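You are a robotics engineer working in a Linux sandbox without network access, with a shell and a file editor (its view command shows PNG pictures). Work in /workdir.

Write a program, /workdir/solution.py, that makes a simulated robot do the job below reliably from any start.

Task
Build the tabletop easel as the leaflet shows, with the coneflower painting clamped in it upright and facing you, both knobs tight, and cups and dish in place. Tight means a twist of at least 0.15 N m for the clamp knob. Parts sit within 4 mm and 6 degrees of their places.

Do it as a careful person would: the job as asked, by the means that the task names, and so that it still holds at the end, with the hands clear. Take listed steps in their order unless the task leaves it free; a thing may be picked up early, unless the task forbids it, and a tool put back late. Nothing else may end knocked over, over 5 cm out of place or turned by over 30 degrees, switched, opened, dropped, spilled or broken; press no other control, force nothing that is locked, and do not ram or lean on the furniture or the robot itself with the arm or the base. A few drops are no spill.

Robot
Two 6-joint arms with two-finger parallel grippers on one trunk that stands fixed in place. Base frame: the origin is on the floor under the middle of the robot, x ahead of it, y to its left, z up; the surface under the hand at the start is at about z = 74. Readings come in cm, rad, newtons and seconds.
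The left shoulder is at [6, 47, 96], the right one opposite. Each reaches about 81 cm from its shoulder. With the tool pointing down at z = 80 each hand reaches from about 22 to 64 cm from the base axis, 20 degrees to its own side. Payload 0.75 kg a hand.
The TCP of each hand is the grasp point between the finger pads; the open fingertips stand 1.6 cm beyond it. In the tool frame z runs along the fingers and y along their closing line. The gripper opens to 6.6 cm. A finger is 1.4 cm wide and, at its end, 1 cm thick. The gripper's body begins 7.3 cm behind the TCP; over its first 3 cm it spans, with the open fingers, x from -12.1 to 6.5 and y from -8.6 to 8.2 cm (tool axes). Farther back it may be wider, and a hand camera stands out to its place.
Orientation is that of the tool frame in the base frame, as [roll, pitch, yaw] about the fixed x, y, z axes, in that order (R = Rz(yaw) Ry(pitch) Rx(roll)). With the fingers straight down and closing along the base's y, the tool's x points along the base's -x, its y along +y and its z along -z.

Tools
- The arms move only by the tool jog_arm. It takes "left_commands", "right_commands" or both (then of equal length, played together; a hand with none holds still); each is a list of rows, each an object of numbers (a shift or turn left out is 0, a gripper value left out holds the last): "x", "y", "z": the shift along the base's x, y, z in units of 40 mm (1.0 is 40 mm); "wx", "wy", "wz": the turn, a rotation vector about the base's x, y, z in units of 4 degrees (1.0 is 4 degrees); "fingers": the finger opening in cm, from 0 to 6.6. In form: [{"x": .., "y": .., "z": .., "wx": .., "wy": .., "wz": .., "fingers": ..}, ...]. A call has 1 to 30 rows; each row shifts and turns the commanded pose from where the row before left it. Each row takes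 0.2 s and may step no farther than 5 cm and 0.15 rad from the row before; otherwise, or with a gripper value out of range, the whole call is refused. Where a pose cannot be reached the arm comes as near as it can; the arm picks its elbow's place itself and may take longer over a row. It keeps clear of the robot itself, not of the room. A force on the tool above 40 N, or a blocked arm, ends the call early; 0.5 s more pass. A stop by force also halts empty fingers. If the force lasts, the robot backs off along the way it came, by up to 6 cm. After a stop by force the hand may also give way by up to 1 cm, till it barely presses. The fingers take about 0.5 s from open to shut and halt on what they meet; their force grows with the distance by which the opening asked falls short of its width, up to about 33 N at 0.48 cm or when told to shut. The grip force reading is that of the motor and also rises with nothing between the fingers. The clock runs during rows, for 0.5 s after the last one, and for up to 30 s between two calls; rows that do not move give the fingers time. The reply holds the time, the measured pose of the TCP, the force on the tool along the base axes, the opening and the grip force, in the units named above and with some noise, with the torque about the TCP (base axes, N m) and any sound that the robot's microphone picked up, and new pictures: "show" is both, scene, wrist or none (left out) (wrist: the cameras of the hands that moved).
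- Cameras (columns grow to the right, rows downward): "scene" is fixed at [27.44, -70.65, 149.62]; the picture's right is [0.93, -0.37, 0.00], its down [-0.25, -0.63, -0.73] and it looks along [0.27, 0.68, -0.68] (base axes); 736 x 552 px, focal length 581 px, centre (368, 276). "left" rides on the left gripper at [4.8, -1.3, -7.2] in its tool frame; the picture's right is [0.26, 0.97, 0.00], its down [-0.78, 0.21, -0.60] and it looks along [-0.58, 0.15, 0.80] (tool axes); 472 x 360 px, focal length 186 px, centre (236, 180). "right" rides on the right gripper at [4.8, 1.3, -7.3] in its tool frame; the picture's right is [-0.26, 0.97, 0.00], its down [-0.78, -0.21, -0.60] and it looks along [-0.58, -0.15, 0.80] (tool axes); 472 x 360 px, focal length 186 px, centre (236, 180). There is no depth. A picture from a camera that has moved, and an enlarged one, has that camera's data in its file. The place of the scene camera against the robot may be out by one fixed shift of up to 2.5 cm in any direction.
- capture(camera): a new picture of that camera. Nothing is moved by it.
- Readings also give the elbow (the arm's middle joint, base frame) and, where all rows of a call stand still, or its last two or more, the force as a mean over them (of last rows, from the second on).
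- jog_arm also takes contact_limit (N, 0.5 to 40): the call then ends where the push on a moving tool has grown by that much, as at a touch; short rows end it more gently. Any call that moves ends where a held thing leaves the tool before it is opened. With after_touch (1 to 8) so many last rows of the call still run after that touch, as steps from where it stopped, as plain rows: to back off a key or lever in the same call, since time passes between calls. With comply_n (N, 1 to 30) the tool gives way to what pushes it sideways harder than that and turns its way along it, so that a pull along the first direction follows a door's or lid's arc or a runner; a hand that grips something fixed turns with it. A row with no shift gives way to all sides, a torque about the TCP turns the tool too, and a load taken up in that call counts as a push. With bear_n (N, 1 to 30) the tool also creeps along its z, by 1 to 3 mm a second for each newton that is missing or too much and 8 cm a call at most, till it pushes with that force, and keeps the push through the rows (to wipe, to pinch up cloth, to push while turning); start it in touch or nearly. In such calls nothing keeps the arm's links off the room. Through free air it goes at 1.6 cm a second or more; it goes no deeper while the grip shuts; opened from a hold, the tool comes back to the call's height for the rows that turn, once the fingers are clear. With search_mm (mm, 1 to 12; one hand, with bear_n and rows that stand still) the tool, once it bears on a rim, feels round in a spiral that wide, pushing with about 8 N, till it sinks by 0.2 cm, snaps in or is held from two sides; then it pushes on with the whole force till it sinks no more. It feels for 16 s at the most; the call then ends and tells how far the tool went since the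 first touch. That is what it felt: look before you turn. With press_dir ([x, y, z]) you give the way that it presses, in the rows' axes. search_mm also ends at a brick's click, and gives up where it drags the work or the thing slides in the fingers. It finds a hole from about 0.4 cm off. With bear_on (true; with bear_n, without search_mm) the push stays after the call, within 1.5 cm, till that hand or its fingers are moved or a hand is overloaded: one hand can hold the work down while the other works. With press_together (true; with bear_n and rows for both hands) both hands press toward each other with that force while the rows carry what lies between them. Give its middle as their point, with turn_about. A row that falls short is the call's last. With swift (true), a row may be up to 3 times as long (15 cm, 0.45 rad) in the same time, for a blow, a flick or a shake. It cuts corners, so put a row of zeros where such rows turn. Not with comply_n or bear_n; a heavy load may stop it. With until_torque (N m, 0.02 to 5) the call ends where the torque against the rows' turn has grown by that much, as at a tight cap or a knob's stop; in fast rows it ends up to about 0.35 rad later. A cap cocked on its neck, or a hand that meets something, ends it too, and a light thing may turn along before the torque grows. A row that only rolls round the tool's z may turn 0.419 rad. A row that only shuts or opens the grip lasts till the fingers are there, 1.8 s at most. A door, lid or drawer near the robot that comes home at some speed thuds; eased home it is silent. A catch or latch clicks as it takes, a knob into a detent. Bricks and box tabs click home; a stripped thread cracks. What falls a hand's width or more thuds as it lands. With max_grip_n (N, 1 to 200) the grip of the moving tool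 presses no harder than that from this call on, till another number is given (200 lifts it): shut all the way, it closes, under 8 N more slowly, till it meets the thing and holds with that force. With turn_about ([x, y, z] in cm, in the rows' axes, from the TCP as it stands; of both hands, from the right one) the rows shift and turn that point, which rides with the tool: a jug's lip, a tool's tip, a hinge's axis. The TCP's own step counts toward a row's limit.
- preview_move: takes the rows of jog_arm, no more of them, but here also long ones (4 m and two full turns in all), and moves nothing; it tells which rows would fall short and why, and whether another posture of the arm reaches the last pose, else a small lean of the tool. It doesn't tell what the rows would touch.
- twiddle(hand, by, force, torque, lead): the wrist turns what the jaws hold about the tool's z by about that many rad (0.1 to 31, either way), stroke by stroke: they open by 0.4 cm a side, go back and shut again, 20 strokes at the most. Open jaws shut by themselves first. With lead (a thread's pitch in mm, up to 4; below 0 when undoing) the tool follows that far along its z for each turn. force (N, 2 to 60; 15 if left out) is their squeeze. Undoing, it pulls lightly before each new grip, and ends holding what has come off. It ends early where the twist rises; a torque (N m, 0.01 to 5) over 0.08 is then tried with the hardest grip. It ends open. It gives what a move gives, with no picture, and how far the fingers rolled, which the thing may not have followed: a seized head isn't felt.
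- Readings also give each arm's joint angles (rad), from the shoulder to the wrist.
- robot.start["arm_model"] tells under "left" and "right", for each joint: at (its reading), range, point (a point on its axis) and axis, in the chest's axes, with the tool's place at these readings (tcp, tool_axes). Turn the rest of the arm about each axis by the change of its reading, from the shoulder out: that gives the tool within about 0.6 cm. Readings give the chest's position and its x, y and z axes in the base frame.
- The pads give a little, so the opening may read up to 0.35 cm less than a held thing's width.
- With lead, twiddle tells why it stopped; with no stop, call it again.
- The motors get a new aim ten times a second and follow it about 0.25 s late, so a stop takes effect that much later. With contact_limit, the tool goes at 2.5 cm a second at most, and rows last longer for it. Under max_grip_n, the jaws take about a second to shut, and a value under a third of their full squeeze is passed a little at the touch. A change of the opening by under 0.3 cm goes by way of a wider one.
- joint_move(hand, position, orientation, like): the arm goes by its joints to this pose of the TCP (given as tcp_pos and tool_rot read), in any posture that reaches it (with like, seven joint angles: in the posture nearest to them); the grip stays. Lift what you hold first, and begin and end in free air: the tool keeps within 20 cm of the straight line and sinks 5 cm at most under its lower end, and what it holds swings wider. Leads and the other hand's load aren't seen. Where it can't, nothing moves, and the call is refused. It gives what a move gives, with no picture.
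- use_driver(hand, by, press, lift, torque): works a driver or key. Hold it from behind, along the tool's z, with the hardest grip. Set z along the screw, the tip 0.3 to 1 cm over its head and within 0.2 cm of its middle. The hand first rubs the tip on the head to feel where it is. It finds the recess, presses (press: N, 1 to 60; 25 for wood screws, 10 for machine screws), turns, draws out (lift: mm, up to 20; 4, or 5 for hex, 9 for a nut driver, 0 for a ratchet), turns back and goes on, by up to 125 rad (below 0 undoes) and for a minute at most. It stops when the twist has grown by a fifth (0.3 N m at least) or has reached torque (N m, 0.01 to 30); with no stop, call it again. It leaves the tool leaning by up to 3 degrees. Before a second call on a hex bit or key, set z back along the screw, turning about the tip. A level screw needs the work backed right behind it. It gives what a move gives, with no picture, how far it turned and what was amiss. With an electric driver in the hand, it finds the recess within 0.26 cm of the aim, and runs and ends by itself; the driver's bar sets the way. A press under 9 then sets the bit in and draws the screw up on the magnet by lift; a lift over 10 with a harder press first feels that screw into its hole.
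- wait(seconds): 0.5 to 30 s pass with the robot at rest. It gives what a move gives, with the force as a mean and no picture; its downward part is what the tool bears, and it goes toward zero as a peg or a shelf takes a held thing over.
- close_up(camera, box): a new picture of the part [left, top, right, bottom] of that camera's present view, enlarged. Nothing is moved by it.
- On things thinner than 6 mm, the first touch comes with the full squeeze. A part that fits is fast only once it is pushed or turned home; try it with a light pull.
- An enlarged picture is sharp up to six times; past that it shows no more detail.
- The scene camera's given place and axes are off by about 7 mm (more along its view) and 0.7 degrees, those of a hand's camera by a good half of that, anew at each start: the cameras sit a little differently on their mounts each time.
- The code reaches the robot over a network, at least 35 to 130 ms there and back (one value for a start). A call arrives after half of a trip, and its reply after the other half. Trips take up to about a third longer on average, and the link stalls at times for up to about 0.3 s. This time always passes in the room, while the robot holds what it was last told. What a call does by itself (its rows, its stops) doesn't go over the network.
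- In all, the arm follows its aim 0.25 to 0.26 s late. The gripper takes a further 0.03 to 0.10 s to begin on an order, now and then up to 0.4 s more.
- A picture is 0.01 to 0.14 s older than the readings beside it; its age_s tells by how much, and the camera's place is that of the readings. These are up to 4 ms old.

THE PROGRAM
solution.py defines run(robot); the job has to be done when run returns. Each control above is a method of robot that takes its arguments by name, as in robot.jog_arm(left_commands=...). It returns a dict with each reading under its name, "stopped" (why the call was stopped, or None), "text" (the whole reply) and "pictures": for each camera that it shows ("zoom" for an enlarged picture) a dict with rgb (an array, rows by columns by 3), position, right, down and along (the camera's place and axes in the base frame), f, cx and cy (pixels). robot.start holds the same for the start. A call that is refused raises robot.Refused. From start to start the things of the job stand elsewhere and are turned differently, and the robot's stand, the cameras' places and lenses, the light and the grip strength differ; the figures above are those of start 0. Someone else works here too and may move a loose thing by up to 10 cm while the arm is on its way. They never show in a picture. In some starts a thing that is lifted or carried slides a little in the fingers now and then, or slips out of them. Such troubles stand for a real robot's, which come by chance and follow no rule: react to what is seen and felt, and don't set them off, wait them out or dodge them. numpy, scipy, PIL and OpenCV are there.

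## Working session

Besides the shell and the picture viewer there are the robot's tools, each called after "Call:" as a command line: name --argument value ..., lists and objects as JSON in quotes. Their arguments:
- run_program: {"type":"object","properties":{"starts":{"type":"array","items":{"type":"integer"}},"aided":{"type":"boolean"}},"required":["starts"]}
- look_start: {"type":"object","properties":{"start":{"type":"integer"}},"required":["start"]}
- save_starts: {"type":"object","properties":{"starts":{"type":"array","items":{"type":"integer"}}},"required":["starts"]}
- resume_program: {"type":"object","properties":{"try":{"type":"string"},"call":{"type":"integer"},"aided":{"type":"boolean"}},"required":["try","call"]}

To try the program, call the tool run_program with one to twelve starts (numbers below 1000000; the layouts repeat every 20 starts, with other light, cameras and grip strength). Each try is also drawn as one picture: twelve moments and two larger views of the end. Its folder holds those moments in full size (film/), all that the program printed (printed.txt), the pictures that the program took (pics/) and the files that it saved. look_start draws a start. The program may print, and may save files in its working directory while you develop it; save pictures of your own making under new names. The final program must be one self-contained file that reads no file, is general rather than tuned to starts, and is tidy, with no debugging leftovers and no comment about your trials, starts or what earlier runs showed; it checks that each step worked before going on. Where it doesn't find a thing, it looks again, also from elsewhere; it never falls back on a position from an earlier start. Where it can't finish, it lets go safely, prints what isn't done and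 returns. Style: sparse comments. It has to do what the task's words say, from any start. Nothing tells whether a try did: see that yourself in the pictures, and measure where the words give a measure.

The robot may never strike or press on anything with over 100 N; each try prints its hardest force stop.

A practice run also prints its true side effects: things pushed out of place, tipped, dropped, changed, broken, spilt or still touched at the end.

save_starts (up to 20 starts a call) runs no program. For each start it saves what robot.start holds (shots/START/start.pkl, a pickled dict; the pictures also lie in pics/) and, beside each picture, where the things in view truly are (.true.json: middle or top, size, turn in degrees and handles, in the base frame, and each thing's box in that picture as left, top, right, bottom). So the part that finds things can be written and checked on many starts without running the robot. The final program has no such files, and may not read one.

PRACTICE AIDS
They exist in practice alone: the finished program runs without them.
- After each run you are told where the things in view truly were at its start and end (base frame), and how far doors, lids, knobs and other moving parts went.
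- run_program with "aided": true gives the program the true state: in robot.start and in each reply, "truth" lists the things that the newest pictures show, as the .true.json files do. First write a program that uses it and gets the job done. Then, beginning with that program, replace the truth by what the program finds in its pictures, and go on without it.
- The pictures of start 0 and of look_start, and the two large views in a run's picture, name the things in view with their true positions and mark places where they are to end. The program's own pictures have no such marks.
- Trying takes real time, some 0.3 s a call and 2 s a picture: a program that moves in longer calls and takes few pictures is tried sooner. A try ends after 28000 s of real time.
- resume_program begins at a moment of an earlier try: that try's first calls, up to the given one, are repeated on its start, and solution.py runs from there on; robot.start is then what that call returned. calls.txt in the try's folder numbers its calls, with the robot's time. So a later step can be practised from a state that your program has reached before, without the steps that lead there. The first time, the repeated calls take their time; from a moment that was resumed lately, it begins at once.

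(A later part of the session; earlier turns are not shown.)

```bash
cd /workdir; cat src/f_bench.py src/d_find.py
```

```text
# ---------------------------------------------------------------- the bench and looking at it

class Part(Body):
    def __init__(self, name):
        super().__init__(name, SHAPES[name])
        self.found = self.placed = self.level = False
        self.side = 0

    @property
    def held(self):
        return isinstance(self.parent, Hand)

    @property
    def corners(self):
        return apply(self.T, self.shape.corners)


class Bench:
    def __init__(self, robot):
        self.robot, self.belief = robot, Belief()
        self.trunk = Body('trunk', TRUNK)
        self.arms = [Arm(robot, self.belief, side, self.trunk) for side in SIDES]
        for arm, other in zip(self.arms, self.arms[::-1]):
            arm.pair, arm.other = self.arms, other
        self.camera = Body('scene camera', local=stated_pose(robot.start['pictures']['scene']), parent=self.trunk)
        self.belief.forget(self.trunk, spread((2.5, 2.5, 0.5), (0.2, 0.2, 1.2)))
        self.belief.forget(self.camera, spread(1.5, 0.8))
        self.board = Body('board', SHAPES['board'], shift(47, 0, BOARD_Z))
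        self.rests = Body('rests', SHAPES['rests'], parent=self.board)
        self.leaflet = Body('leaflet', SHAPES['leaflet'], shift(23, 35, TABLE_Z - BOARD_Z) @ turn(Y, 27), self.board)
        self.table, room = Body('table', TABLE, parent=self.board), Body('room', ROOM, parent=self.board)
        self.fixed = [self.board, self.rests, self.leaflet, self.table, room, self.trunk]
        self.kit = [Part(name) for name in KIT]
        self.base = self.kit[0]
        for body in [self.leaflet] + self.kit:
            self.belief.forget(body, spread(0, 0))

    @property
    def parts(self):
        return [p for p in self.kit if p.found]

    def blockers(self):
        return self.fixed[:3] + self.parts

    def obstacles(self, arm, without=()):
        return self.fixed + arm.other.bodies + [p for p in self.parts if p is not arm.held and p not in without]

    def travel(self, arm, q, fingers=None):
        for _ in range(4):
            arm.follow(arm.route(q, self.obstacles(arm)), fingers=None if arm.held else fingers)
            if np.abs(arm.q - q).max() < 0.08:
                return
        raise Mishap('the %s arm did not get to its place' % arm.name)

    def park(self, arm):
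        """Draws the arm back to where it is least in the scene camera's way."""
        if arm.home is None:
            homes = np.array([(yaw * arm.side, *fold) for yaw in (0, 0.3, 0.7, 1.2, 1.6)
                              for fold in ((-1.0, 2.15, 0, 1.3, 0), (-1.1, 2.5, 0, 0.5, 0), (-0.6, 0.9, 0, 0.6, 0))])
            points = apply(self.board.T, box(np.arange(-20, 25, 4), np.arange(-46, 50, 4), (1, 20)))
            covered = [hidden(self.camera.T[:3, 3], points, arm.bodies_at(q)).mean() for q in homes]
            cost = covered + 0.0003 * np.arange(len(homes)) + (arm.room(homes, OPEN, self.fixed) < 2.9)
            arm.home = homes[np.argmin(cost)]
        if norm(arm.q - arm.home) > 0.2:
            self.travel(arm, arm.home)

    def screens(self, arm=None):
        return arm.fingers + arm.other.bodies if arm else self.arms[0].bodies + self.arms[1].bodies + [self.trunk]

    def pixels(self, arm, points):
        """Where the points lie in the whole picture of a hand's camera or the scene's, as shares of its size."""
        whole, camera = self.robot.start['pictures'][arm.name if arm else 'scene'], arm.camera if arm else self.camera
        local = apply(inv(camera.T), points)
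        return whole['f'] * local[:, :2] / np.maximum(local[:, 2:], 0.1) / whole['rgb'].shape[1::-1] + 0.5

    def shows(self, arm, points, without=()):
        """The share of the points that a hand's camera or the scene's can see."""
        eye = (arm.camera if arm else self.camera).T[:3, 3]
        covered = hidden(eye, points, self.screens(arm) + [b for b in self.blockers() if b not in without])
        return np.mean(~covered & np.all(np.abs(self.pixels(arm, points) - 0.5) < 0.48, 1))

    def snap(self, arm=None, points=None, most=5.5):
        """A view from a hand's camera or else the scene's, enlarged round the points if there are any."""
        if points is None:
            return self.crop(arm)
        uv = np.clip(self.pixels(arm, points), 0, 1)
        return self.crop(arm, (uv.min(0) + uv.max(0)) / 2, max(np.ptp(uv, axis=0).max() * 1.15, 1 / most))

    def crop(self, arm, middle=None, share=1.0):
        name = arm.name if arm else 'scene'
        if share < 0.85:
            corner, size = np.clip(middle - share / 2, 0, 1 - share), self.robot.start['pictures'][name]['rgb'].shape[1::-1]
            reply = self.robot.close_up(camera=name, box=[int(v) for v in np.r_[corner * size, (corner + share) * size]])
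        else:
            reply = self.robot.capture(camera=name)
        return View(reply['pictures']['zoom' if share < 0.85 else name], arm.camera if arm else self.camera, self.screens(arm))

    def tiles(self):
        """Enlarged scene views that cover the table."""
        uv = self.pixels(None, apply(self.board.T, box(np.arange(-20, 29, 4), np.arange(-48, 53, 4), (-1, 3))))
        uv, views = uv[np.all((uv > 0) & (uv < 1), 1)], []
        middles = box(*[np.linspace(0.2, 0.8, 13)] * 2, (0,))[:, :2]
        while len(uv):
            inside = np.abs(uv - middles[:, None]).max(2) < 0.2001
            best = np.argmax(inside.sum(1) * inside[:, np.argmax(norm(uv - uv.mean(0), axis=1))])
            views.append(self.crop(None, middles[best], 0.43))
            uv = uv[~inside[best]]
        return views

    def fit(self, views, bodies, least=0.45):
        return fit(self.belief, views, bodies, self.blockers(), least)[0] >= least

    def borne_out(self, views, part):
        """How well the views bear out the part's pose."""
        match = matches(views, part, self.blockers())
        return match.mean() if len(match) > 20 else 0.0

    def belied(self, views, part, least):
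        """Whether the views should show much of the part, and don't."""
        match = matches(views, part, self.blockers())
        return len(match) > max(20, 0.45 * len(matches(views, part, []))) and match.mean() < least

    def orient(self, view, without=()):
        """Places a view's camera by all that lies still in it."""
        return self.fit([view], [self.board, self.rests] + [p for p in self.parts if p not in without and not p.held], 0.35)

    def unsettle(self, part, cm):
        """Allows for the part having stirred by about that much."""
        half, middle = np.ptp(part.shape.corners, axis=0) / 2, part.T @ pose(part.shape.centre)
        if part.held:
            self.belief.loosen(part, spread((cm, 0.1 * cm, cm), (3 * cm, 12 * cm, 2 * cm)), part.parent.T @ pose(PAD))
        elif part.level:
            self.belief.loosen(part, spread((cm, cm, 0.003), (0.01, 0.01, cm / part.shape.radius / DEG)), pose(part.centre))
        else:
            self.belief.loosen(part, spread(0.7 * cm, cm / np.sqrt(half @ half - half ** 2) / DEG), middle)

    def vantage(self, arm, points, distance, way=-Z, leeway_degrees=35):
        """Joint angles from which a hand's camera sees the points from about that distance along that way."""
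        points = np.reshape(points, (-1, 3))
        sights = unit(unit(way) + RANDOM.normal(size=(700, 3)) * leeway_degrees * DEG / 2)
        ranges = distance * RANDOM.uniform(0.85, 1.25, 700)
        R = rot(sights * RANDOM.uniform(-np.pi, np.pi, (700, 1))) @ swing(unit((0, -0.3, 1)), sights)
        cameras = pose(points.mean(0) - sights * ranges[:, None], R)
        bodies = self.obstacles(arm)
        cost, q = arm.reach((cameras @ inv(arm.camera.local))[:, None], OPEN, bodies, 2.0)
        cost += 0.25 * norm((q[:, 0] - arm.q) * PACE, axis=1) + (between(sights, way) / leeway_degrees) ** 2
        best = [i for i in np.argsort(np.nan_to_num(cost, nan=np.inf))[:25] if np.isfinite(cost[i])]
        if not best:
            raise Mishap('the %s hand has no place to look from' % arm.name)
        return q[min(best, key=lambda i: cost[i] + 4 * hidden(cameras[i, :3, 3], points, bodies).mean()), 0]

    def find_board(self):
        view = self.snap()
        outlines = [Outline(view, body, [self.board], 8) for body in (self.board, self.rests)]
        shifts = box(np.arange(-14, 14.1, 0.7), np.arange(-20, 20.1, 0.7), (0,))
        score = sum(weight * view.edge_score(view.project(apply(o.body.T, o.body.shape.P[o.index]) + shifts[:, None]),
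                                             o.normal, 2).mean(1) for o, weight in zip(outlines, (1, 0.3)))
        self.board.local = pose(shifts[np.argmax(score)]) @ self.board.local
        if not self.orient(view):
            raise Mishap('the board was not found')
        self.belief.loosen(self.leaflet, spread((3, 4, 0.05), (0.1, 0.7, 4)), pose(self.leaflet.T[:3, 3]))
        found = any(self.fit([view], [self.leaflet], 0.55) for _ in range(4))
        self.leaflet.local = shift(-1.5 if found else -4) @ self.leaflet.local
        self.belief.forget(self.leaflet, spread(0, 0))

    def ground(self):
        return Ground([self.board, self.rests, self.table] + [p for p in self.parts if p is self.base and p.placed])

    def adopt(self, part, poses, views):
        """Fits the part from each of these poses, then turned over and laid level, and keeps what is borne out best."""
        before, results = self.belief.save(), [(0, 0, None, 0, None)]

        def weigh(T, favour, level=False):
            part.local, part.parent, part.found, part.level = T, None, True, level
            self.belief.forget(part, spread(0.04, 0.3))
            self.unsettle(part, 0.25)
            self.fit(views, [part], 0.3)
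            match = matches(views, part, self.blockers())
            log('   ',part.name,'%.2f'%favour,len(match),'%.2f %.0f'%(np.sum(match)/(len(match)+1e-9),np.sum(match-.45)),part.T[2,:3].round(2),part.centre.round(1)) #DEV
            if len(match) > 12:
                results.append((favour * np.sum(match - 0.45), match.mean(), part.T, favour, self.belief.save()))
            self.belief.restore(before)

        for T, favour in poses:
            weigh(T, favour)
        _, share, T, favour, _ = max(results, key=first)
        for flip in FLIPS.get(part.name, ()) if share > 0.45 else ():
            weigh(T @ flip, favour * (0.8 if (T @ flip)[2, :3] @ UPS[part.name][0] < -0.5 else 1))
        for _, share, T, favour, _ in sorted(results, key=first)[-2:]:
            level = self.ground().level(part.name, T) if share > 0.45 else None
            if level is not None:
                weigh(level, 1.25 * favour, True)
        _, share, _, _, best = max(results, key=first)
        if share > 0.58:
            self.belief.restore(best)
        return share > 0.58

    def seek(self, parts, views, last=None):
        """Looks for these parts in the views: everywhere, or round the pose in which one was last known."""
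        search = Search(views, self.board, self.leaflet, self.ground(), [p for p in self.parts if p is not self.base or not p.placed])
        for part in parts:
            for _ in range(2):
                poses, scores = search.candidates(part.name, None if last is None else apply(last, part.shape.centre), 14)
                likely = [(T, s) for T, s in zip(poses, scores) if s > max(0.65 * scores[0], 0.12)]
                if self.adopt(part, likely + ([] if last is None else [(last, max(scores[0], 0.12))]), views):
                    search.known.append(part)
                    sight = unit(part.centre - views[0].camera.T[:3, 3])
                    self.belief.loosen(part, spread((0, 0, 0.05 if part.level else 0.35), 0), pose(part.centre, swing(Z, sight)))
                    break

    def survey(self):
        """Checks that the loose parts lie where they were thought to, and finds those that don't."""
        for arm in self.arms:
            self.park(arm)
        views = self.tiles()
        for view in views:
            self.orient(view)
        for part in self.parts:
            if part.parent is None and not part.placed:
                self.unsettle(part, 0.1)
                self.fit(views, [part], 0.55)
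                part.found = not self.belied(views, part, 0.55)
        self.seek([p for p in self.kit if not p.found], views)

    def hunt(self):
        """Looks for the missing parts again, from new places."""
        self.survey()
        for arm in self.arms:
            for place in RANDOM.permutation(box((-10, 2, 15), (3, 24, 44), (0,)))[:, :2]:
                if len(self.parts) < len(self.kit) and not arm.held:
                    with contextlib.suppress(Mishap):
                        self.scan(arm, [place], 26)
            self.park(arm)

    def scan(self, arm, places, distance=34):
        """Looks at these places on the board with a hand's camera, for the parts that are still missing too."""
        for x, y in places:
            self.travel(arm, self.vantage(arm, apply(self.board.T, (x, y * arm.side, 0)), distance), OPEN)
            view = self.snap(arm)
            if self.orient(view) and len(self.parts) < len(self.kit):
                self.seek([p for p in self.kit if not p.found], [view])

    def gauge_camera(self, arm):
        """Finds how the hand's camera sits, from the fingers at two openings."""
        for gap in (2.0, OPEN):
            arm.grip(gap)
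            arm.send([{}])
            view = self.snap(arm)
            view.screens = arm.tips
            fit(self.belief, [view], arm.tips, [])

    def get_bearings(self):
        for arm in self.arms:
            self.park(arm)
        self.find_board()
        for arm in self.arms:
            arm.home = None
        self.survey()
        for arm in self.arms:
            self.gauge_camera(arm)
            self.scan(arm, ((-8, 8), (14, 10), (12, 32), (-8, 30)))
            self.park(arm)
        if len(self.parts) < len(self.kit):
            self.hunt()


# ---------------------------------------------------------------- finding the parts

# Logarithms of red to green, blue to green and brightness against the board's, then their spreads.
OAK = (0.13, -0.16, -0.1), (0.05, 0.08, 0.4)
WHITE = (-0.06, 0.15, 0.15), (0.05, 0.07, 0.3)
TINTS = {'base': OAK, 'ledge': OAK, 'rail': OAK, 'dish': WHITE, 'painting': WHITE,
         'upright': ((0.21, -0.06, -0.7), (0.08, 0.1, 0.35)), 'clamp': ((0.62, 0.09, -0.35), (0.2, 0.15, 0.5)),
         'peg': ((0.17, -0.85, -0.3), (0.14, 0.35, 0.6)), 'cup': ((-0.06, 0.13, -0.55), (0.05, 0.1, 0.5)),
         'knob': ((-0.09, 0.18, -1.25), (0.08, 0.12, 0.4)), 'petal': ((0.06, -2.4, 0.1), (0.12, 1.0, 0.5)),
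         'leaf': ((-0.7, -0.75, -0.65), (0.35, 0.5, 0.5))}
PICTURE = {'petal': box((-0.2,), (-1, 0.5, 2, 3.5), (5.5, 6.5)), 'leaf': box((-0.2,), (-3.4, -4.6), (2.9,)),
           'painting': box((-0.2,), (-7, -4, 3, 7), (0.7,))}
UPS = {'base': [Z], 'upright': [-X, -X, Y], 'painting': [-X], 'ledge': [Z, Z, Z, -Z, X, -X],
       'clamp': [Z, Z, Z, -Z, X, -X], 'rail': [Z, Z, X], 'dish': [Z, Z, Z, -Z], 'cup': [Z, Z, Z, X, -Z],
       'knob': [Z, -Z, X], 'peg': [Z, Z, -Z, X, X]}
FLIPS = {name: [turn(axis, 180, SHAPES[name].centre) for axis in axes]
         for name, axes in (('clamp', (X, Y, Z)), ('ledge', (Z,)), ('knob', (X,)), ('cup', (X,)), ('dish', (X,)))}
FLIPS['upright'] = [turn(Y, 180, Z * SHAFT / 2) @ turn(Z, 180), turn(Z, 90)]
KIT = ['base', 'upright', 'upright', 'painting', 'clamp', 'ledge', 'rail', 'dish', 'cup', 'cup', 'knob', 'knob', 'peg', 'peg']
ROUND, TWOFOLD = ('cup', 'knob', 'peg'), ('rail', 'dish')
AROUND = np.float32(turn(Z, np.arange(0, 360, 15))[:, :3, 0])
SIGHTS = unit(RANDOM.normal(size=(150, 3)))


def tints(view):
    r, g, b = np.log(cv2.GaussianBlur(view.rgb, (0, 0), 0.7) + 6).transpose(2, 0, 1)
    return np.dstack([r - g, b - g, (r + g) / 2])


def silhouette(view, bodies):
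    mask = np.zeros(view.size[::-1], np.uint8)
    for body in bodies:
        for solid in body.shape.solids:
            local = apply(inv(view.camera.T) @ body.T, solid.corners)
            if local[:, 2].max() > 1:
                uv = view.pixels(np.maximum(local, (-np.inf, -np.inf, 1))).round().astype(np.int32)
                cv2.fillConvexPoly(mask, cv2.convexHull(uv), 1)
    return mask


class Pattern:
    """A few of a shape's edge points with the directions from which each shows, and points of known colour."""

    def __init__(self, name):
        self.name, self.shape = name, SHAPES[name]
        shape = self.shape
        index = np.r_[RANDOM.permutation(np.flatnonzero(~shape.soft))[:110], RANDOM.permutation(np.flatnonzero(shape.soft))[:90]]
        self.P, self.along, self.n1, self.n2, self.soft = (a[index] for a in (shape.P, shape.along, shape.n1, shape.n2, shape.soft))
        self.shows = np.array([~shape.hides(shape.centre + 90 * way, self.P) for way in SIGHTS])
        inner = RANDOM.uniform(shape.corners.min(0), shape.corners.max(0), (900, 3))
        inner = inner[shape.inside(inner)]
        self.patches = PICTURE if name == 'painting' else {name: inner[:50]}
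        self.weight = inner.mean(0) - shape.centre if name == 'peg' else np.zeros(3)
        feet = shape.P[~shape.soft]
        feet = feet[np.unique(feet // min(0.6, shape.radius / 4), axis=0, return_index=True)[1]]
        extra = {'base': feet[:0], 'painting': box((-0.2, 0.2), np.arange(-8, 8, 0.9), np.arange(0, 11, 0.9))}.get(name, feet)
        self.feet = np.vstack([shape.corners, extra]).astype(np.float32)

    def visible(self, eyes):
        a, b = (np.sum(self.P * n, 1) - eyes @ n.T for n in (self.n1, self.n2))
        return np.where(self.soft, a * b < 0, self.shows[np.argmax((eyes - self.shape.centre) @ SIGHTS.T, 1)])


PATTERNS = {name: Pattern(name) for name in UPS}


class Ground:
    """The heights of what a part may lie on."""

    def __init__(self, bodies):
        self.middle, self.heights = bodies[0].T[:2, 3], np.full((600, 400), TABLE_Z - 9, np.float32)
        tops = [apply(body.T, solid.corners) for body in bodies for solid in body.shape.solids]
        for top in sorted(tops, key=lambda corners: corners[:, 2].max()):
            cv2.fillConvexPoly(self.heights, cv2.convexHull(self.cells(top).astype(np.int32)), float(top[:, 2].max()))

    def cells(self, points):
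        return np.clip((points[..., :2] - self.middle) * 4 + (200.5, 300.5), 0, (399, 599)).astype(int)

    def height(self, points):
        cells = self.cells(points)
        return self.heights[cells[..., 1], cells[..., 0]]

    def rest(self, pattern, places, R, ways=AROUND[::4], margin=-0.1):
        """Poses with these turns and their centres over these places, lowered till they touch; and how far from
        lying steady each is."""
        arms = (pattern.feet - np.float32(pattern.shape.centre)) @ np.float32(R).swapaxes(1, 2)
        gaps = arms[..., 2] - self.height(arms + np.float32(places[:, None]))
        lowest = gaps.min(1)
        arms -= np.float32(R @ pattern.weight)[:, None]
        wobble = np.max([(gaps + 9 * (arms @ way < margin)).min(1) for way in ways], 0) - lowest
        return pose(np.c_[places[:, :2], -lowest] - R @ pattern.shape.centre, R), wobble

    def level(self, name, T, margin=-0.1, drop=0.7):
        """The pose near T in which a part would lie level and steady, if there is one."""
        ups, centre = np.array(UPS[name]), apply(T, SHAPES[name].centre)
        up = T[:3, :3] @ ups[np.argmax(ups @ T[2, :3])]
        (level,), (wobble,) = self.rest(PATTERNS[name], centre[None], (swing(up, Z) @ T[:3, :3])[None], AROUND, margin)
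        if wobble < 0.12 and up[2] > 0.85 and abs(apply(level, SHAPES[name].centre)[2] - centre[2]) < drop:
            return level


class Search:
    """Looks for parts that lie on the table or the board, in views whose cameras have been placed."""

    def __init__(self, views, board, leaflet, ground, known):
        self.views, self.board, self.leaflet, self.ground, self.known = views, board.T, leaflet.T, ground, list(known)
        self.clear = [1 - cv2.dilate(silhouette(v, v.screens), np.ones((9, 9))) for v in views]
        self.tints = [tints(v) for v in views]
        wood = [t[silhouette(v, [board]) * clear > silhouette(v, known)] for v, t, clear in zip(views, self.tints, self.clear)]
        for view, tint in zip(views, self.tints):
            same = np.vstack([w[::7] for v, w in zip(views, wood) if v.source == view.source])
            tint -= np.median(same, 0) if len(same) > 50 else (0.08, -0.2, 5.2)

    def score(self, pattern, T, likeness, blur):
        edges, colour, centres = np.zeros((2, len(T), 4)), np.zeros((2, len(T))), apply(T, pattern.shape.centre)
        for k, view in enumerate(self.views):
            scale = view.f / np.median(norm(centres - view.camera.T[:3, 3], axis=1))
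            some = np.flatnonzero(view.within(view.project(centres), -0.5 * scale * pattern.shape.radius))
            if len(some):
                local = inv(view.camera.T) @ T[some]
                owner, point = np.nonzero(pattern.visible(inv(local)[:, :3, 3]))
                uv, ahead = (view.pixels(apply(local, P)[owner, point]) for P in (pattern.P, pattern.P + 0.2 * pattern.along))
                seen = view.sample(self.clear[k], uv) * view.within(uv)
                normal = (ahead - uv)[:, ::-1] * (1, -1)
                match = view.edge_score(uv, normal, int(np.clip(np.log2(blur * scale / 1.5), 0, 3)))
                group = 4 * owner + np.rint(np.arctan2(*normal.T) * 4 / np.pi).astype(int) % 4
                edges[:, some] += [np.bincount(group, w, 4 * len(some)).reshape(-1, 4) for w in (match * seen, seen)]
                for tint, points in pattern.patches.items():
                    uv = view.pixels(apply(local, points))
                    seen = view.sample(self.clear[k], uv) * view.within(uv)
                    colour[:, some] += (view.sample(likeness[tint][k], uv) * seen).mean(1), seen.mean(1)
        weight = edges[1] ** 0.3
        outline = np.sum(weight * np.sqrt(np.maximum(edges[0], 0) / (edges[1] + 2)), 1) / (weight.sum(1) + 0.3)
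        return outline ** 2 * colour[0] / (colour[1] + 0.2)

    def candidates(self, name, near=None, radius=0.0):
        """The likeliest poses of a part, with their scores."""
        pattern, shape = PATTERNS[name], SHAPES[name]
        taken = [cv2.dilate(silhouette(v, self.known), np.ones((3, 3))) for v in self.views]
        likeness = {key: [np.exp(-0.25 * cv2.transform(np.square((t - np.float32(TINTS[key][0])) / np.float32(TINTS[key][1])),
                                                       np.ones((1, 3)))) * (1 - mask) for t, mask in zip(self.tints, taken)]
                    for key in pattern.patches}
        grid = apply(self.board, box(np.arange(-20.4, 30, 0.4), np.arange(-60, 62, 0.4), (0,)))
        grid = grid[(np.abs(apply(inv(self.leaflet), grid)[:, 1]) > 20) | (apply(inv(self.leaflet), grid)[:, 0] < 0)]
        grid = grid if near is None else grid[norm((grid - near)[:, :2], axis=1) < radius]
        grid[:, 2] = self.ground.height(grid) + abs(shape.centre - shape.corners.min(0)) @ np.abs(UPS[name][0])
        weight = np.full(len(grid), 1e-9)
        for view, like, clear in zip(self.views, next(iter(likeness.values())), self.clear):
            uv = view.project(grid)
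            busy = cv2.blur(view.edge_maps(2)[0].max(0), (5, 5)) / np.float32(255)
            weight = np.maximum(weight, view.sample(like * clear, uv) ** 2 * view.sample(busy, uv / 4) ** 2 * view.within(uv))
        count = 5000 if near is None else 2000
        places = grid[RANDOM.choice(len(grid), count, p=weight / weight.sum())]
        ups = np.array(UPS[name])[RANDOM.integers(len(UPS[name]), size=count)]
        yaws = RANDOM.uniform(-180, 180, count)
        tilts = RANDOM.normal(size=(count, 3)) * (1, 1, 0) * RANDOM.choice((0, 0.9 * (name != 'base')), (count, 1)) / max(shape.radius, 2.5)
        R = rot(tilts) @ turn(Z, yaws)[:, :3, :3] @ swing(ups, Z)
        ups, fan = np.array(UPS[name]), np.arange(800) % 40
        for blur in np.geomspace(shape.radius / 4, 0.06, 7 + int(shape.radius / 4)):
            T, wobble = self.ground.rest(pattern, places, R)
            usual = np.max(T[:, 2, :3] @ ups.T * (1 - 0.03 * np.arange(len(ups))), 1)
            scores = self.score(pattern, T, likeness, blur) * usual * (usual > 0.7) / (1 + (wobble / (0.25 + blur)) ** 2)
            best = distinct(name, T, scores, 20)
            parents = np.repeat(T[best], 40, 0)
            R, kicks = parents[:, :3, :3], RANDOM.normal(size=(800, 6)) * (fan[:, None] > 1) * 0.8 * blur
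            level = swing(apply(pose(R=R), ups[np.argmax(R[:, 2] @ ups.T, 1)][:, None])[:, 0], Z) @ R
            kicks[:, 3:5] *= (name != 'base') * RANDOM.choice((0, 1, 2.5), (800, 1)) * (fan[:, None] % 3 != 1)
            R = rot(kicks[:, 3:] / shape.radius) @ np.where(fan[:, None, None] % 3 == 1, level, R)
            places = apply(parents, shape.centre) + kicks[:, :3]
        return T[best[:4]], scores[best[:4]]


def distinct(name, T, scores, most):
    """The best scoring poses that are not like a better one."""
    centres, left, best = apply(T, SHAPES[name].centre), scores.copy(), []
    for _ in range(most):
        best.append(np.argmax(left))
        angle = between(T[:, :3, 2], T[best[-1], :3, 2]) if name in ROUND else apart(T, T[best[-1]])[1]
        left[(angle < 25) & (norm(centres - centres[best[-1]], axis=1) < 0.8 + 0.2 * SHAPES[name].radius)] = -1
    return best
```

```bash
cd /workdir; sed -n 1,420p src/g_handling.py
```

```text
# ---------------------------------------------------------------- ways to hold the parts

STEPS = (-6.5, -4, -2, 0, 2, 4, 6.5)
SPINS = turn(Z, np.arange(0, 360, 15))
# For each grip: the point between the pads, the line that they close along, and the width.
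GRIPS = {
    'base': [(apply(FRAME, (0, s * SPAN, SOCKET - 2.4)), Y, 3.57) for s in SIDES],
    'upright': [((0, 0, z), axis, width) for z in range(6, 23, 3) for axis, width in ((Y, 1.98), (X, 1.38))],
    'peg': [((0, 0, 0.85), Y, 1.4), ((0, 0, -1.2), Y, 0.57), ((0, 0, -0.25), Z, 3.5)],
    'ledge': [((-1.05, y, 0.9), X, 5.1) for y in STEPS] + [((-1.75, y, 1.14), Z, 2.28) for y in STEPS],
    'painting': [((0, s * 7.2, z), X, 0.4) for s in SIDES for z in (1.5, 3.5, 5.5, 7.5, 9.5)]
    + [((0, y, z), X, 0.4) for y in np.arange(-6, 7, 1.5) for z in (0.8, 10.2)],
    'clamp': [((-0.2, y, 0.85), X, 3.4) for y in STEPS] + [((0.3, y, 0.8), Z, 1.6) for y in STEPS],
    'rail': [((0, y, 0.72), X, 2.4) for y in STEPS] + [((0, y, 0.6), Z, 1.2) for y in STEPS[1:-1]],
    'knob': [((0, 0, 1.05), Y, 2.68), ((0.3, 0, 0.8), Z, 1.6)],
    'cup': [((0, 0, 2.5), Y, 4.2), ((0, 2.02, 2.9), Y, 0.15)],
    'dish': [((0, y, 1.3), X, 4.4) for y in (-2, 0, 2)] + [((0, 3.15, 1.5), Y, 0.3), ((2.05, 0, 1.5), X, 0.3)],
}
OFF_CENTRE = {'upright': 0.14, 'ledge': 0.3, 'painting': 0.12, 'clamp': 0.3, 'rail': 0.35}
WIDER, LOOSE, SHALLOW = 1.6, 0.8, 0.3
# Stages of tilting the painting up with the lower finger: its tilt, the fingers' slant, and how far the fingertip
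# is led past the edge, along the painting and level. The finger gets under an edge that juts out, or else pries
# up an edge that lies flat by pressing the painting against a stop, and slips under it once it stands steeply.
JUTTING = np.array([(0, 47, -0.6, 0), (0, 47, 0.5, 0.6), (4, 46, 0.5, 1.1), (12, 43, 0.5, 1.5), (25, 42, 0.5, 1.9),
                    (38, 46, 0.5, 2), (50, 54, 0.9, 2), (58, 60, 1.5, 2), (60, 64, 2, 2)])
PRYING = np.array([(0, 78, -0.5, 0), (0, 78, 1, 0), (16, 76, 0.8, 0), (33, 68, 0.8, 0), (50, 56, 0.8, 0),
                   (66, 41, 0.8, 0), (78, 24, 1, 0), (72, 45, 2, 0), (62, 66, 2, 0)])
SCOOP_GAP, TILT_GAP, NUDGE = 6.2, 2.8, 2.6


class Holds:
    """Poses G of the tool in a part's frame, by kind of hold and by the part's symmetries."""

    def __init__(self, name, G, width, cost, spun=True):
        self.name, self.width, self.cost = name, np.asarray(width, float), np.asarray(cost, float)
        self.G = SPINS[::24 if not spun else 1 if name in ROUND else 12 if name in TWOFOLD else 24] @ G[:, None]

    def only(self, some):
        return Holds(self.name, self.G[some, 0], self.width[some], self.cost[some])

    def askew(self, T, shoulders):
        """Some holds from above on a part that lies at T, turned off square about the vertical and raised a little."""
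        poses = (T @ self.G).reshape(-1, 4, 4)
        some = np.flatnonzero((poses[:, 2, 2] < -0.3) & (np.abs(poses[:, 2, 1]) < 0.3))
        stretch = np.min([norm(apply(poses[some], -20 * Z) - shoulder, axis=1) for shoulder in shoulders], 0)
        some = np.union1d(some[np.argsort(stretch)[:200]], RANDOM.permutation(some)[:400])
        degrees, lifts = box((-32, -16, 0, 16, 32), (0, 0.25), (0,)).T[:2, :, None]
        pads, kinds = apply(poses[some], PAD), some // self.G.shape[1]
        G = inv(T) @ shift(z=lifts) @ pose(pads) @ turn(Z, degrees) @ pose(-pads) @ poses[some]
        width, cost = self.width[kinds] + 2 * np.tan(np.abs(degrees) * DEG), self.cost[kinds] + np.abs(degrees) / 8 + 3 * lifts
        return Holds(self.name, G.reshape(-1, 4, 4), width.ravel(), cost.ravel(), False)

    def rate(self, arm, tracks, extra, bodies):
        """Arm.reach for a track from each pose, by hold and symmetry."""
        cost, q = arm.reach(tracks, np.repeat(np.minimum(self.width + extra, OPEN), self.G.shape[1]), bodies, 0.05)
        return cost.reshape(self.G.shape[:2]), q[:, 0].reshape(*self.G.shape[:2], 6)


@functools.cache
def all_holds(name, degrees=15):
    shape, rows = SHAPES[name], []
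    points = shape.P[np.unique(shape.P // min(0.7, shape.radius / 6), axis=0, return_index=True)[1]]
    for point, axis, width in GRIPS[name]:
        turns = (turn(Y, np.arange(0, 360, degrees))[:, None] @ SPINS[::12]).reshape(-1, 4, 4)
        poses = pose(point, facing(np.roll(axis, 1), axis)) @ turns @ pose(-PAD)
        local = apply(inv(poses), points)
        room = [solid.depth(local) - 0.7 for solid in gripper_shape(1).solids + gripper_shape(-1).solids]
        room += [solid.depth(local - (0, s * (width / 2 + 0.15), 0)) for s in SIDES for solid in FINGERS[s].solids]
        cost = OFF_CENTRE.get(name, 0.06) * norm(point - shape.centre) + (name == 'cup' and width < 1)
        rows += [(G @ shift(z=-back), width, cost + 3 * back) for G in poses[np.min(room, (0, 2)) > 0] for back in (0, SHALLOW)]
    return Holds(name, *map(np.array, zip(*rows)))


def cheapest(cost, most):
    return np.argsort(cost)[:min(np.isfinite(cost).sum(), most)]


def leaning(way, degrees):
    """Downward directions that lean along a level way by these angles."""
    return np.outer(np.sin(degrees * DEG), way) - np.outer(np.cos(degrees * DEG), Z)


def lies_flat(part, T):
    return part.name == 'painting' and abs(T[2, 0]) > 0.8 and not part.held


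def scoop(T, G, ground):
    """For holds G on a painting that lies at T: the tracks of the slanted tool that bring its lower finger under the
    edge, the fingers' opening, and how far they then reach under; 0 where there is no way."""
    pad, way = apply(G, PAD), G[:, :3, 2]
    inset = np.min(((8, 5.5) + np.sign(way[:, 1:]) * (pad[:, 1:] - (0, 5.5))) / (np.abs(way[:, 1:]) + 1e-9), 1)
    edge, ahead, across = apply(T, pad - way * inset[:, None]), unit(way @ T[:3, :3].T * (1, 1, 0)), (T @ G)[:, :3, 0]
    floor = np.max([ground.height(edge + a * ahead + b * across) for a in (-1.5, 0, 1, 1.7) for b in (-1.1, 1.1)], 0)
    room = np.minimum(edge[:, 2] - 0.2 - 0.7 * np.abs(across[:, 2]) - floor, 1.5)
    length, slacks = np.abs(way[:, 1:]) @ (16, 11), np.arange(0.1, 0.9, 0.1)
    beyond = [edge + (length + slacks[:, None])[..., None] * ahead + b * across for b in (-2.5, 2.5)]
    stopped = np.min([ground.height(points) for points in beyond], 0) > edge[:, 2] + 0.5
    square = (np.abs(way).max(1) > 0.99) & (abs(T[2, 0]) > 0.998) & (norm(np.cross(pad - (0, 0, 5.5), way), axis=1) < 2.1)
    high, flat = room > 1.3, room < 0.5
    under = np.where(high, (room - 0.89) / 0.45, 1.7 * square * ((room > 0.95) | flat & stopped.any(0))) * (inset < 1)
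    stages = np.where(flat[:, None, None], PRYING, JUTTING)
    stages[flat, 1:, 3] = slacks[stopped.argmax(0)][flat, None]
    stages[high] = (0, 27, -0.7, 0)
    stages[high, 1:, 2] = 0.89 * under[high, None] + 0.6
    tilt, slant, past, surplus = (stages * (DEG, DEG, 1, 1)).transpose(2, 0, 1)[..., None]
    ahead, radius, gap = ahead[:, None], length[:, None, None] - past, np.where(high, SCOOP_GAP, TILT_GAP)
    tips = edge[:, None] + (radius + past + surplus - radius * np.cos(tilt)) * ahead
    tips += Z * (radius * np.sin(tilt) - 0.2 + (tilt == 0) * (np.cos(slant) - room[:, None, None]))
    R = facing(np.cos(slant) * ahead - np.sin(slant) * Z, (T @ G)[:, None, :3, 1])
    return pose(tips, R) @ shift(y=np.sign(R[..., 2, 1]) * gap[:, None] / 2, z=-1.6), gap, under


def overlap(part):
    """How far the fingertips reach onto the painting that they hold."""
    return np.min((8, 5.5) - np.abs(apply(inv(part.local), 1.6 * Z)[1:] - (0, 5.5)))


class Place:
    """Where a part goes. It goes down its own z for depth once its mouths meet the bodies in sight, entering
    by one of the entries: tracks of poses against that of the first touch."""

    last = 0.0

    def __init__(self, where, depth, sight, mouths=((0, 0, 0),), entries=shift(z=np.array([(0.25, -0.7)])), above=2.0):
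        self.where, self.depth, self.sight, self.entries = where, depth, sight, entries
        self.mouths, self.above = np.array(mouths, float), above

    def pose(self, out=0.0):
        return self.where() @ shift(z=out)

    def track(self):
        return self.pose(np.r_[self.depth + self.above, np.linspace(self.depth, self.last, 2 + int(self.depth / 3))])


class Recess(Place):
    """A place into which a part sinks the last bit by its own weight."""

    last = 0.25


class Thread(Place):
    """A place that a part is screwed down into."""

    def track(self):
        return self.pose(self.depth + np.array((self.above, 0, 0, 0))) @ turn(Z, np.array((0, 0, -30, -60)))


class Spot:
    """A pose in which a part can be set down."""

    def __init__(self, T):
        self.T, self.mouths = T, np.zeros((0, 3))

    def track(self):
        return shift(z=np.array((3, 0))) @ self.T


# ---------------------------------------------------------------- planning a part's way

class Planner(Bench):
    def holder(self, part):
        return next((arm for arm in self.arms if arm.held is part), None)

    def scenery(self, part):
        return self.fixed + [p for p in self.parts if p is not part and not p.held]

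    def approaches(self, arm, part, holds, T=None, more=()):
        """Costs and joint angles, by hold and symmetry, of picking the part up."""
        T, G = part.T if T is None else T, holds.G.reshape(-1, 4, 4)
        poses, extra, toil = (T @ G)[:, None], WIDER, 0
        if lies_flat(part, T):
            poses, gap, under = scoop(T, G, self.ground())
            poses[under == 0] = np.nan
            poses, extra, toil = shift(z=0.1) @ poses, gap - 0.4, np.where(gap == TILT_GAP, 2, 2.5 * (1.3 - under))[:, None]
        tracks = np.concatenate([poses[:, :1] @ shift(z=np.array((-7, -3))), poses, shift(z=3) @ poses[:, -1:]], 1)
        cost, q = holds.rate(arm, tracks, extra, self.scenery(part) + list(more))
        return cost + 0.08 * np.nan_to_num(norm((q - arm.q) * PACE, axis=-1)) + toil, q

    def ease(self, part, T=None, more=()):
        """The least cost of picking the part up."""
        holds, picks = self.beginnings(part, T, more)
        return min(np.min(cost + holds.cost[:, None]) for cost, _ in picks.values())

    def steering(self, part, poses, holds):
        """The cost, arm, hold, width and joint angles with which the part is best gripped and led through the poses."""
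        T, options = poses @ holds.G.reshape(-1, 1, 4, 4), []
        tracks = np.concatenate([T[:, :1] @ shift(z=np.array((-6, -3))), T, T[:, -1:] @ shift(z=-5)], 1)
        for arm in self.arms:
            cost, q = holds.rate(arm, tracks, WIDER, self.scenery(part))
            cost += holds.cost[:, None]
            k = np.unravel_index(cost.argmin(), cost.shape)
            options.append((cost[k], arm, holds.G[k], holds.width[k[0]], q[k]))
        return min(options, key=first)

    def deliveries(self, arm, part, holds, place):
        """Costs and joint angles, by hold and symmetry, of putting the part in its place and drawing back."""
        T = place.track() @ holds.G.reshape(-1, 1, 4, 4)
        cost, q = holds.rate(arm, np.concatenate([T, T[:, -1:] @ shift(z=np.array((-2, -5)))], 1), LOOSE, self.scenery(part))
        seen = apply(inv(holds.G @ arm.camera.local), place.mouths)
        unseen = np.any(np.abs(seen[..., :2] + (0, 0.35) * seen[..., 2:]) > (1.1, 0.45) * seen[..., 2:], -1)
        return cost + 1.5 * unseen.sum(-1) / max(len(place.mouths), 1) + holds.cost[:, None], q

    def crowding(self, arm, G, width, holds):
        """The cost of each hold for the other hand while this one has the hold G."""
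        bodies = [Body('hand', body.shape, G @ shift(y=s * (width + LOOSE) / 2))
                  for body, s in zip([arm.hand] + arm.fingers, (0, 1, -1))]
        balls = arm.other.hand_balls(np.minimum(holds.width + WIDER, OPEN))[:, None]
        room = clearance(apply(holds.G, balls[..., :3]), balls[..., 3], bodies)
        return np.where(room > 0.5, 1 / np.maximum(room, 0.5), np.inf)

    def meeting(self, part, giver, given, taken, width):
        """The cost and both arms' joint angles for a handover from the hold given to the hold taken."""
        R = Rotation.random(1500, RANDOM).as_matrix()
        T = pose(RANDOM.uniform((24, -16, 82), (46, 16, 104), (1500, 3)), R) @ pose(-part.shape.centre)
        bodies = self.scenery(part)
        T = T[self.room_of(part, T, bodies) > 2.5]
        backs = shift(z=np.array((0, -3, -6)))
        mine, q = giver.reach((T @ given)[:, None] @ backs, width[0] + LOOSE, bodies, 1.5)
        T, mine, q = T[mine < np.inf], mine[mine < np.inf], q[mine < np.inf]
        theirs, r = giver.other.reach((T @ taken)[:, None] @ backs, width[1] + WIDER, bodies, 1.5)
        cost = mine + theirs + 0.08 * (apply(T, part.shape.centre)[:, 2] - 82)
        for i in cheapest(cost, 8):
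            if min(giver.other.room(r[i], width[1] + WIDER, giver.bodies_at(q[i, 0], width[0])).min(),
                   giver.room(q[i], width[0] + LOOSE, giver.other.bodies_at(r[i, 0], width[1])).min()) > 0.3:
                return cost[i], q[i, 0], r[i, 2]
        return np.inf, None, None

    def handovers(self, part, firsts, starts, ends, twice):
        """Options that go on with a handover: their cost, the first arm, its hold, and what it does next."""
        holds, pairs, options = all_holds(part.name), [], []
        for arm, start in starts.items():
            onward = ends[arm.other]
            for k in cheapest(ends[arm], 6 * twice):
                back = self.crowding(arm, holds.G[k, 0], holds.width[k], holds).min(1)
                onward = np.minimum(onward, ends[arm][k] + back + holds.cost + 8)
            some = cheapest(onward, 120)
            seconds = holds.only(some)
            for k in cheapest(start + firsts.cost, 24 * (len(some) > 0)):
                cost = (start[k] + firsts.cost[k] + onward[some, None]
                        + self.crowding(arm, firsts.G[k, 0], firsts.width[k], seconds))
                pairs += [(cost[i].min(), arm, k, seconds.G[i, cost[i].argmin()], seconds.width[i])
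                          for i in cheapest(cost.min(1), 12 if part.held else 2)]
        for cost, arm, k, G, width in sorted(pairs, key=first)[:24]:
            if cost + 5 < min(options, key=first, default=[np.inf])[0]:
                extra, *angles = self.meeting(part, arm, firsts.G[k, 0], G, (firsts.width[k], width))
                options.append((cost + extra + 2, arm, k, (G, width, *angles)))
        return options

    def spots(self, part):
        """Poses in which the part could lie free of all else, on either side of the easel."""
        grid, radius = box(np.arange(-18, 14, 1.5), np.arange(-54, 54.1, 1.5), (0,)), part.shape.radius
        inside = np.min((16.5, 42) - np.abs(grid[:, :2]), 1)
        grid[:, 2] = (TABLE_Z - BOARD_Z) * (inside < 0)
        grid = apply(self.board.T, grid[(np.abs(inside) > min(radius + 0.5, 5)) & (grid[:, 0] - radius > -19)])
        others = [b for b in self.scenery(part) + [self.outline] if b not in (self.board, self.table)]
        room = clearance(grid[:, None] + Z, radius, others, 5)
        cost = norm(np.abs(grid[:, :2]) - (40, 22), axis=1) / 8 + np.where(room > 0.5, 6 / (np.abs(room) + 0.1), np.inf)
        ups = np.unique(UPS[part.name], axis=0)
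        if not part.held:
            ups = ups[[np.argmax(ups @ part.T[2, :3])]]
        for side in SIDES:
            for point in grid[cheapest(np.where(grid[:, 1] * side > 0, cost, np.inf), 1)]:
                for up in ups:
                    for R in (SPINS[::24 if part.name in ROUND and up[2] else 3] @ pose(R=swing(up, Z)))[:, :3, :3]:
                        lowest = (part.shape.corners @ R.T)[:, 2].min()
                        yield Spot(pose(point - (R @ part.shape.centre) * (1, 1, 0) - lowest * Z, R))

    def stagings(self, part, firsts, starts, ends):
        """Options that go on by setting the part down where it can be taken better."""
        holds, options = all_holds(part.name), []
        for spot in self.spots(part):
            puts = []
            for arm, start in starts.items():
                some = cheapest(start + firsts.cost, 40)
                cost = start[some] + self.deliveries(arm, part, firsts.only(some), spot)[0].min(1)
                puts += [(cost[i], arm, some[i]) for i in cheapest(cost, 1)]
            if puts:
                onward = 30 - 5 * (spot.T[2, :3] @ UPS[part.name][0])
                for arm, end in ends.items():
                    some = cheapest(end, 30)
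                    again = self.approaches(arm, part, holds.only(some), spot.T, [self.outline])[0].min(1)
                    onward = np.min(np.r_[onward, again + end[some]])
                cost, arm, k = min(puts, key=first)
                options.append((cost + onward + 4, arm, k, spot))
        return options

    def beginnings(self, part, T=None, more=()):
        """The holds that there are to begin with, and for each arm their costs and joint angles."""
        arm, holds = self.holder(part), all_holds(part.name)
        if arm:
            return Holds(part.name, inv(part.local)[None], [arm.width], [0]), {arm: (np.zeros((1, 1)), arm.q[None, None])}
        picks = {arm: self.approaches(arm, part, holds, T, more) for arm in self.arms}
        if min(cost.min() for cost, _ in picks.values()) == np.inf and part.name != 'painting':
            holds = all_holds(part.name, 5).askew(part.T if T is None else T, [arm.shoulder.T[:3, 3] for arm in self.arms])
            picks = {arm: self.approaches(arm, part, holds, T, more) for arm in self.arms}
        return holds, picks

    def push_tracks(self, part, T, way, length, ground):
        """Kinds of track on which the fingertips push a part from T that far along the ground, with their opening.
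        The painting is so thin that they stand on the ground behind it and push by opening."""
        across, corners, centre = np.cross(Z, way), apply(T, part.shape.corners), apply(T, part.shape.centre)
        along = (corners - centre) @ way
        rear, top = centre + along.min() * way, corners[along < along.min() + 0.5, 2].max()

        def tracks(R, ends, height, lead):
            tips = box((-0.7, 0.7), (0,), (1.6,)) @ R.swapaxes(1, 2)
            toes = lead * np.outer((tips @ way).max(1), way) + np.outer(tips[..., 2].min(1), Z)
            T = pose(ends * (1, 1, 0) + height * Z - toes[:, None] - (1 - lead) * R[:, None, :, 2] * (1.6, 1.6, 0), R[:, None])
            return np.concatenate([T[:, :1] @ shift(z=-6), T, T[:, -1:] @ shift(z=-5)], 1)

        def floor(start, end, half):
            return ground.height(rear + np.linspace(start * way, end * way, 20)[:, None] + np.outer((-half, 0, half), across)).max()

        if part.name == 'painting':
            height, span = floor(-3.2 - length, 0.3 + length, 1), np.ptp(corners[along < along.min() + 0.5, 2])
            if height + 0.3 < top - (span - 0.4) / 2 < height + 1.9:
                R = np.concatenate([facing(leaning(across, np.arange(-30, 31, 10)), s * way) for s in SIDES])
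                yield tracks(R, rear[None] - 1.5 * way, height + 0.1, 0), 2 * length + 1
            return
        gap = np.clip(np.ptp(corners @ across) / 2 - 2, 0, 3)
        height = floor(-2.4, length + 0.5, gap / 2 + 1.3) + 0.35
        if height + 0.3 < top:
            R = np.concatenate([facing(leaning(way, np.arange(-45, 46, 15)), s * across) for s in SIDES])
            yield tracks(R, rear + np.outer((-1, length), way), height, 1), gap
        if part.name == 'dish' and T[2, 2] > 0.8:
            outs = [unit((centre - arm.shoulder.T[:3, 3]) * (1, 1, 0)) for arm in self.arms]
            R = np.concatenate([facing(leaning(out, np.arange(30, 56, 5)), np.cross(Z, out)) for out in outs])
            yield tracks(R, centre + np.outer((0, length + 1), way), centre[2] + 0.15, 0), 0

    def push_options(self, part, T, way, length, ground):
        """The cost, arm, track, opening and joint angles of each way to push a part from T."""
        for tracks, gap in self.push_tracks(part, T, way, length, ground):
            for arm in self.arms:
                cost, q = arm.reach(tracks, gap, self.scenery(part), 0.05)
                cost += 2 * (1 + tracks[:, 0, 2, 2])
                if cost.min() < np.inf:
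                    yield cost.min(), arm, tracks[cost.argmin()], gap, q[cost.argmin(), 0]

    def room_of(self, part, T, bodies):
        balls = part.shape.balls()
        return clearance(apply(T, balls[:, :3]), balls[:, 3], bodies)

    def course(self, part, way, ground):
        """How far a part that is pushed that way has gone, and its pose, step by step till something stops it.
        A painting that meets the board's side turns square to it."""
        T, flat = part.T, part.name == 'painting'
        for length in np.arange(1, 16 if flat else 7) * NUDGE / 2:
            moved = pose(NUDGE / 2 * way) @ T
            (rested,), _ = ground.rest(PATTERNS[part.name], apply(moved, part.shape.centre)[None], moved[None, :3, :3])
            if any(self.room_of(part, moved, [body]) < min(0.3, self.room_of(part, part.T, [body]) - 0.1) for body in (self.rests, self.base)):
                return
            if (rested - moved)[2, 3] > 0.45:
                corners, out = apply(T, part.shape.corners), -np.sign(way[1]) * self.board.T[:3, 1]
                if flat and way @ out < -0.7:
                    lead = corners[np.argmin(corners @ out)]
                    squared = pose(lead - out * ((lead - self.board.T[:3, 3]) @ out - 42.25), swing(way, -out)) @ pose(-lead) @ T
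                    yield length - NUDGE / 2 + max(apply(squared - T, part.shape.centre) @ way, 0) + 0.55, squared
                return
            level = ground.level(part.name, rested, drop=1.3)
            T = rested if level is None else level
            yield length, T

    def pushes(self, part):
        """Options for pushing a part towards where it can be picked up: cost, arm, track, opening, angles, pose after it."""
        ground, flat = self.ground(), part.name == 'painting'
        loose = [p for p in self.parts if p is not part and not p.placed and p is not self.base]
        havens = apply(self.board.T, box((4,), (-52, 52), (0,)) if flat else box((0,), (-24, 24), (0,)))
        axes = [unit(a * (1, 1, 0)) for a in part.T[:3, :3].T if abs(a[2]) < 0.5]

        def away(T):
            return norm((apply(T, part.shape.centre) - havens)[:, :2], axis=1).min()

        for way in [s * axis for axis in ((self.board.T @ SPINS[:12:3])[:, :3, 0] if part.name in ROUND + ('dish',) else axes)
                    for s in SIDES]:
            bumps, options = 0, []
            for step, (length, T) in enumerate(self.course(part, way, ground)):
                if not flat or step < 2:
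                    first_leg = min(length, NUDGE) if flat else length
                    options, goal = list(self.push_options(part, part.T, way, first_leg, ground)), blend(part.T, T, np.array([first_leg / length]))[0]
                elif step % 2 == 0 and not any(self.push_options(part, last, way, NUDGE / 2, ground)):
                    break
                last, bumps = T, bumps + (self.room_of(part, T, loose) < 0.2)
                steady = ground.level(part.name, T, 1.2 if flat else -0.1) is not None
                worth = (8 + 0.5 * away(T) if flat else 30 + away(T)) if away(T) < away(part.T) - 0.5 else np.inf
                if options and (steady or not flat):
                    worth = min(worth, self.ease(part, T) + 3 * (not steady))
                for cost, *option in options:
                    yield cost + worth + (0.3 if flat else 0.1) * length + bumps, *option, goal

    def plan(self, part, place, aside=False):
        """The cheapest way to go on: the first arm, its hold and joint angles, and a handover, a spot or None."""
        holds, (firsts, picks) = all_holds(part.name), self.beginnings(part)
        starts = {arm: cost.min(1) for arm, (cost, _) in picks.items()}
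        ends = {arm: self.deliveries(arm, part, firsts, place)[0].min(1) for arm in starts}
        options = [(np.inf if aside else np.min(starts[arm] + ends[arm]), arm, np.argmin(starts[arm] + ends[arm]), None)
                   for arm in starts]
        if min(options, key=first)[0] > 9:
            if firsts is not holds:
                ends = {arm: self.deliveries(arm, part, holds, place)[0].min(1) for arm in self.arms}
            if part.name in OFF_CENTRE and not aside:
                options += self.handovers(part, firsts, starts, ends, False)
            if min(options, key=first)[0] > 16 and part.name != 'painting':
                options += self.stagings(part, firsts, starts, ends)
            if min(options, key=first)[0] > 25 and not aside:
                options += self.handovers(part, firsts, starts, ends, True)
        log('PLAN',part.name,[('%.1f'%o[0],o[1].name[0],type(o[3]).__name__) for o in sorted(options,key=first)[:3]]) #DEV
        cost, arm, k, then = min(options, key=first)
        if cost == np.inf:
            raise Mishap('no way was found to bring the %s to its place' % part.name)
        j = picks[arm][0][k].argmin()
        return arm, firsts.G[k, j], firsts.width[k], picks[arm][1][k, j], then


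# ---------------------------------------------------------------- picking, handing over and putting in

class Hands(Planner):
    def fetch(self, part, place, aside=False):
        """Gets the part into a hand that can put it in its place and returns that arm; or just sets it aside."""
```

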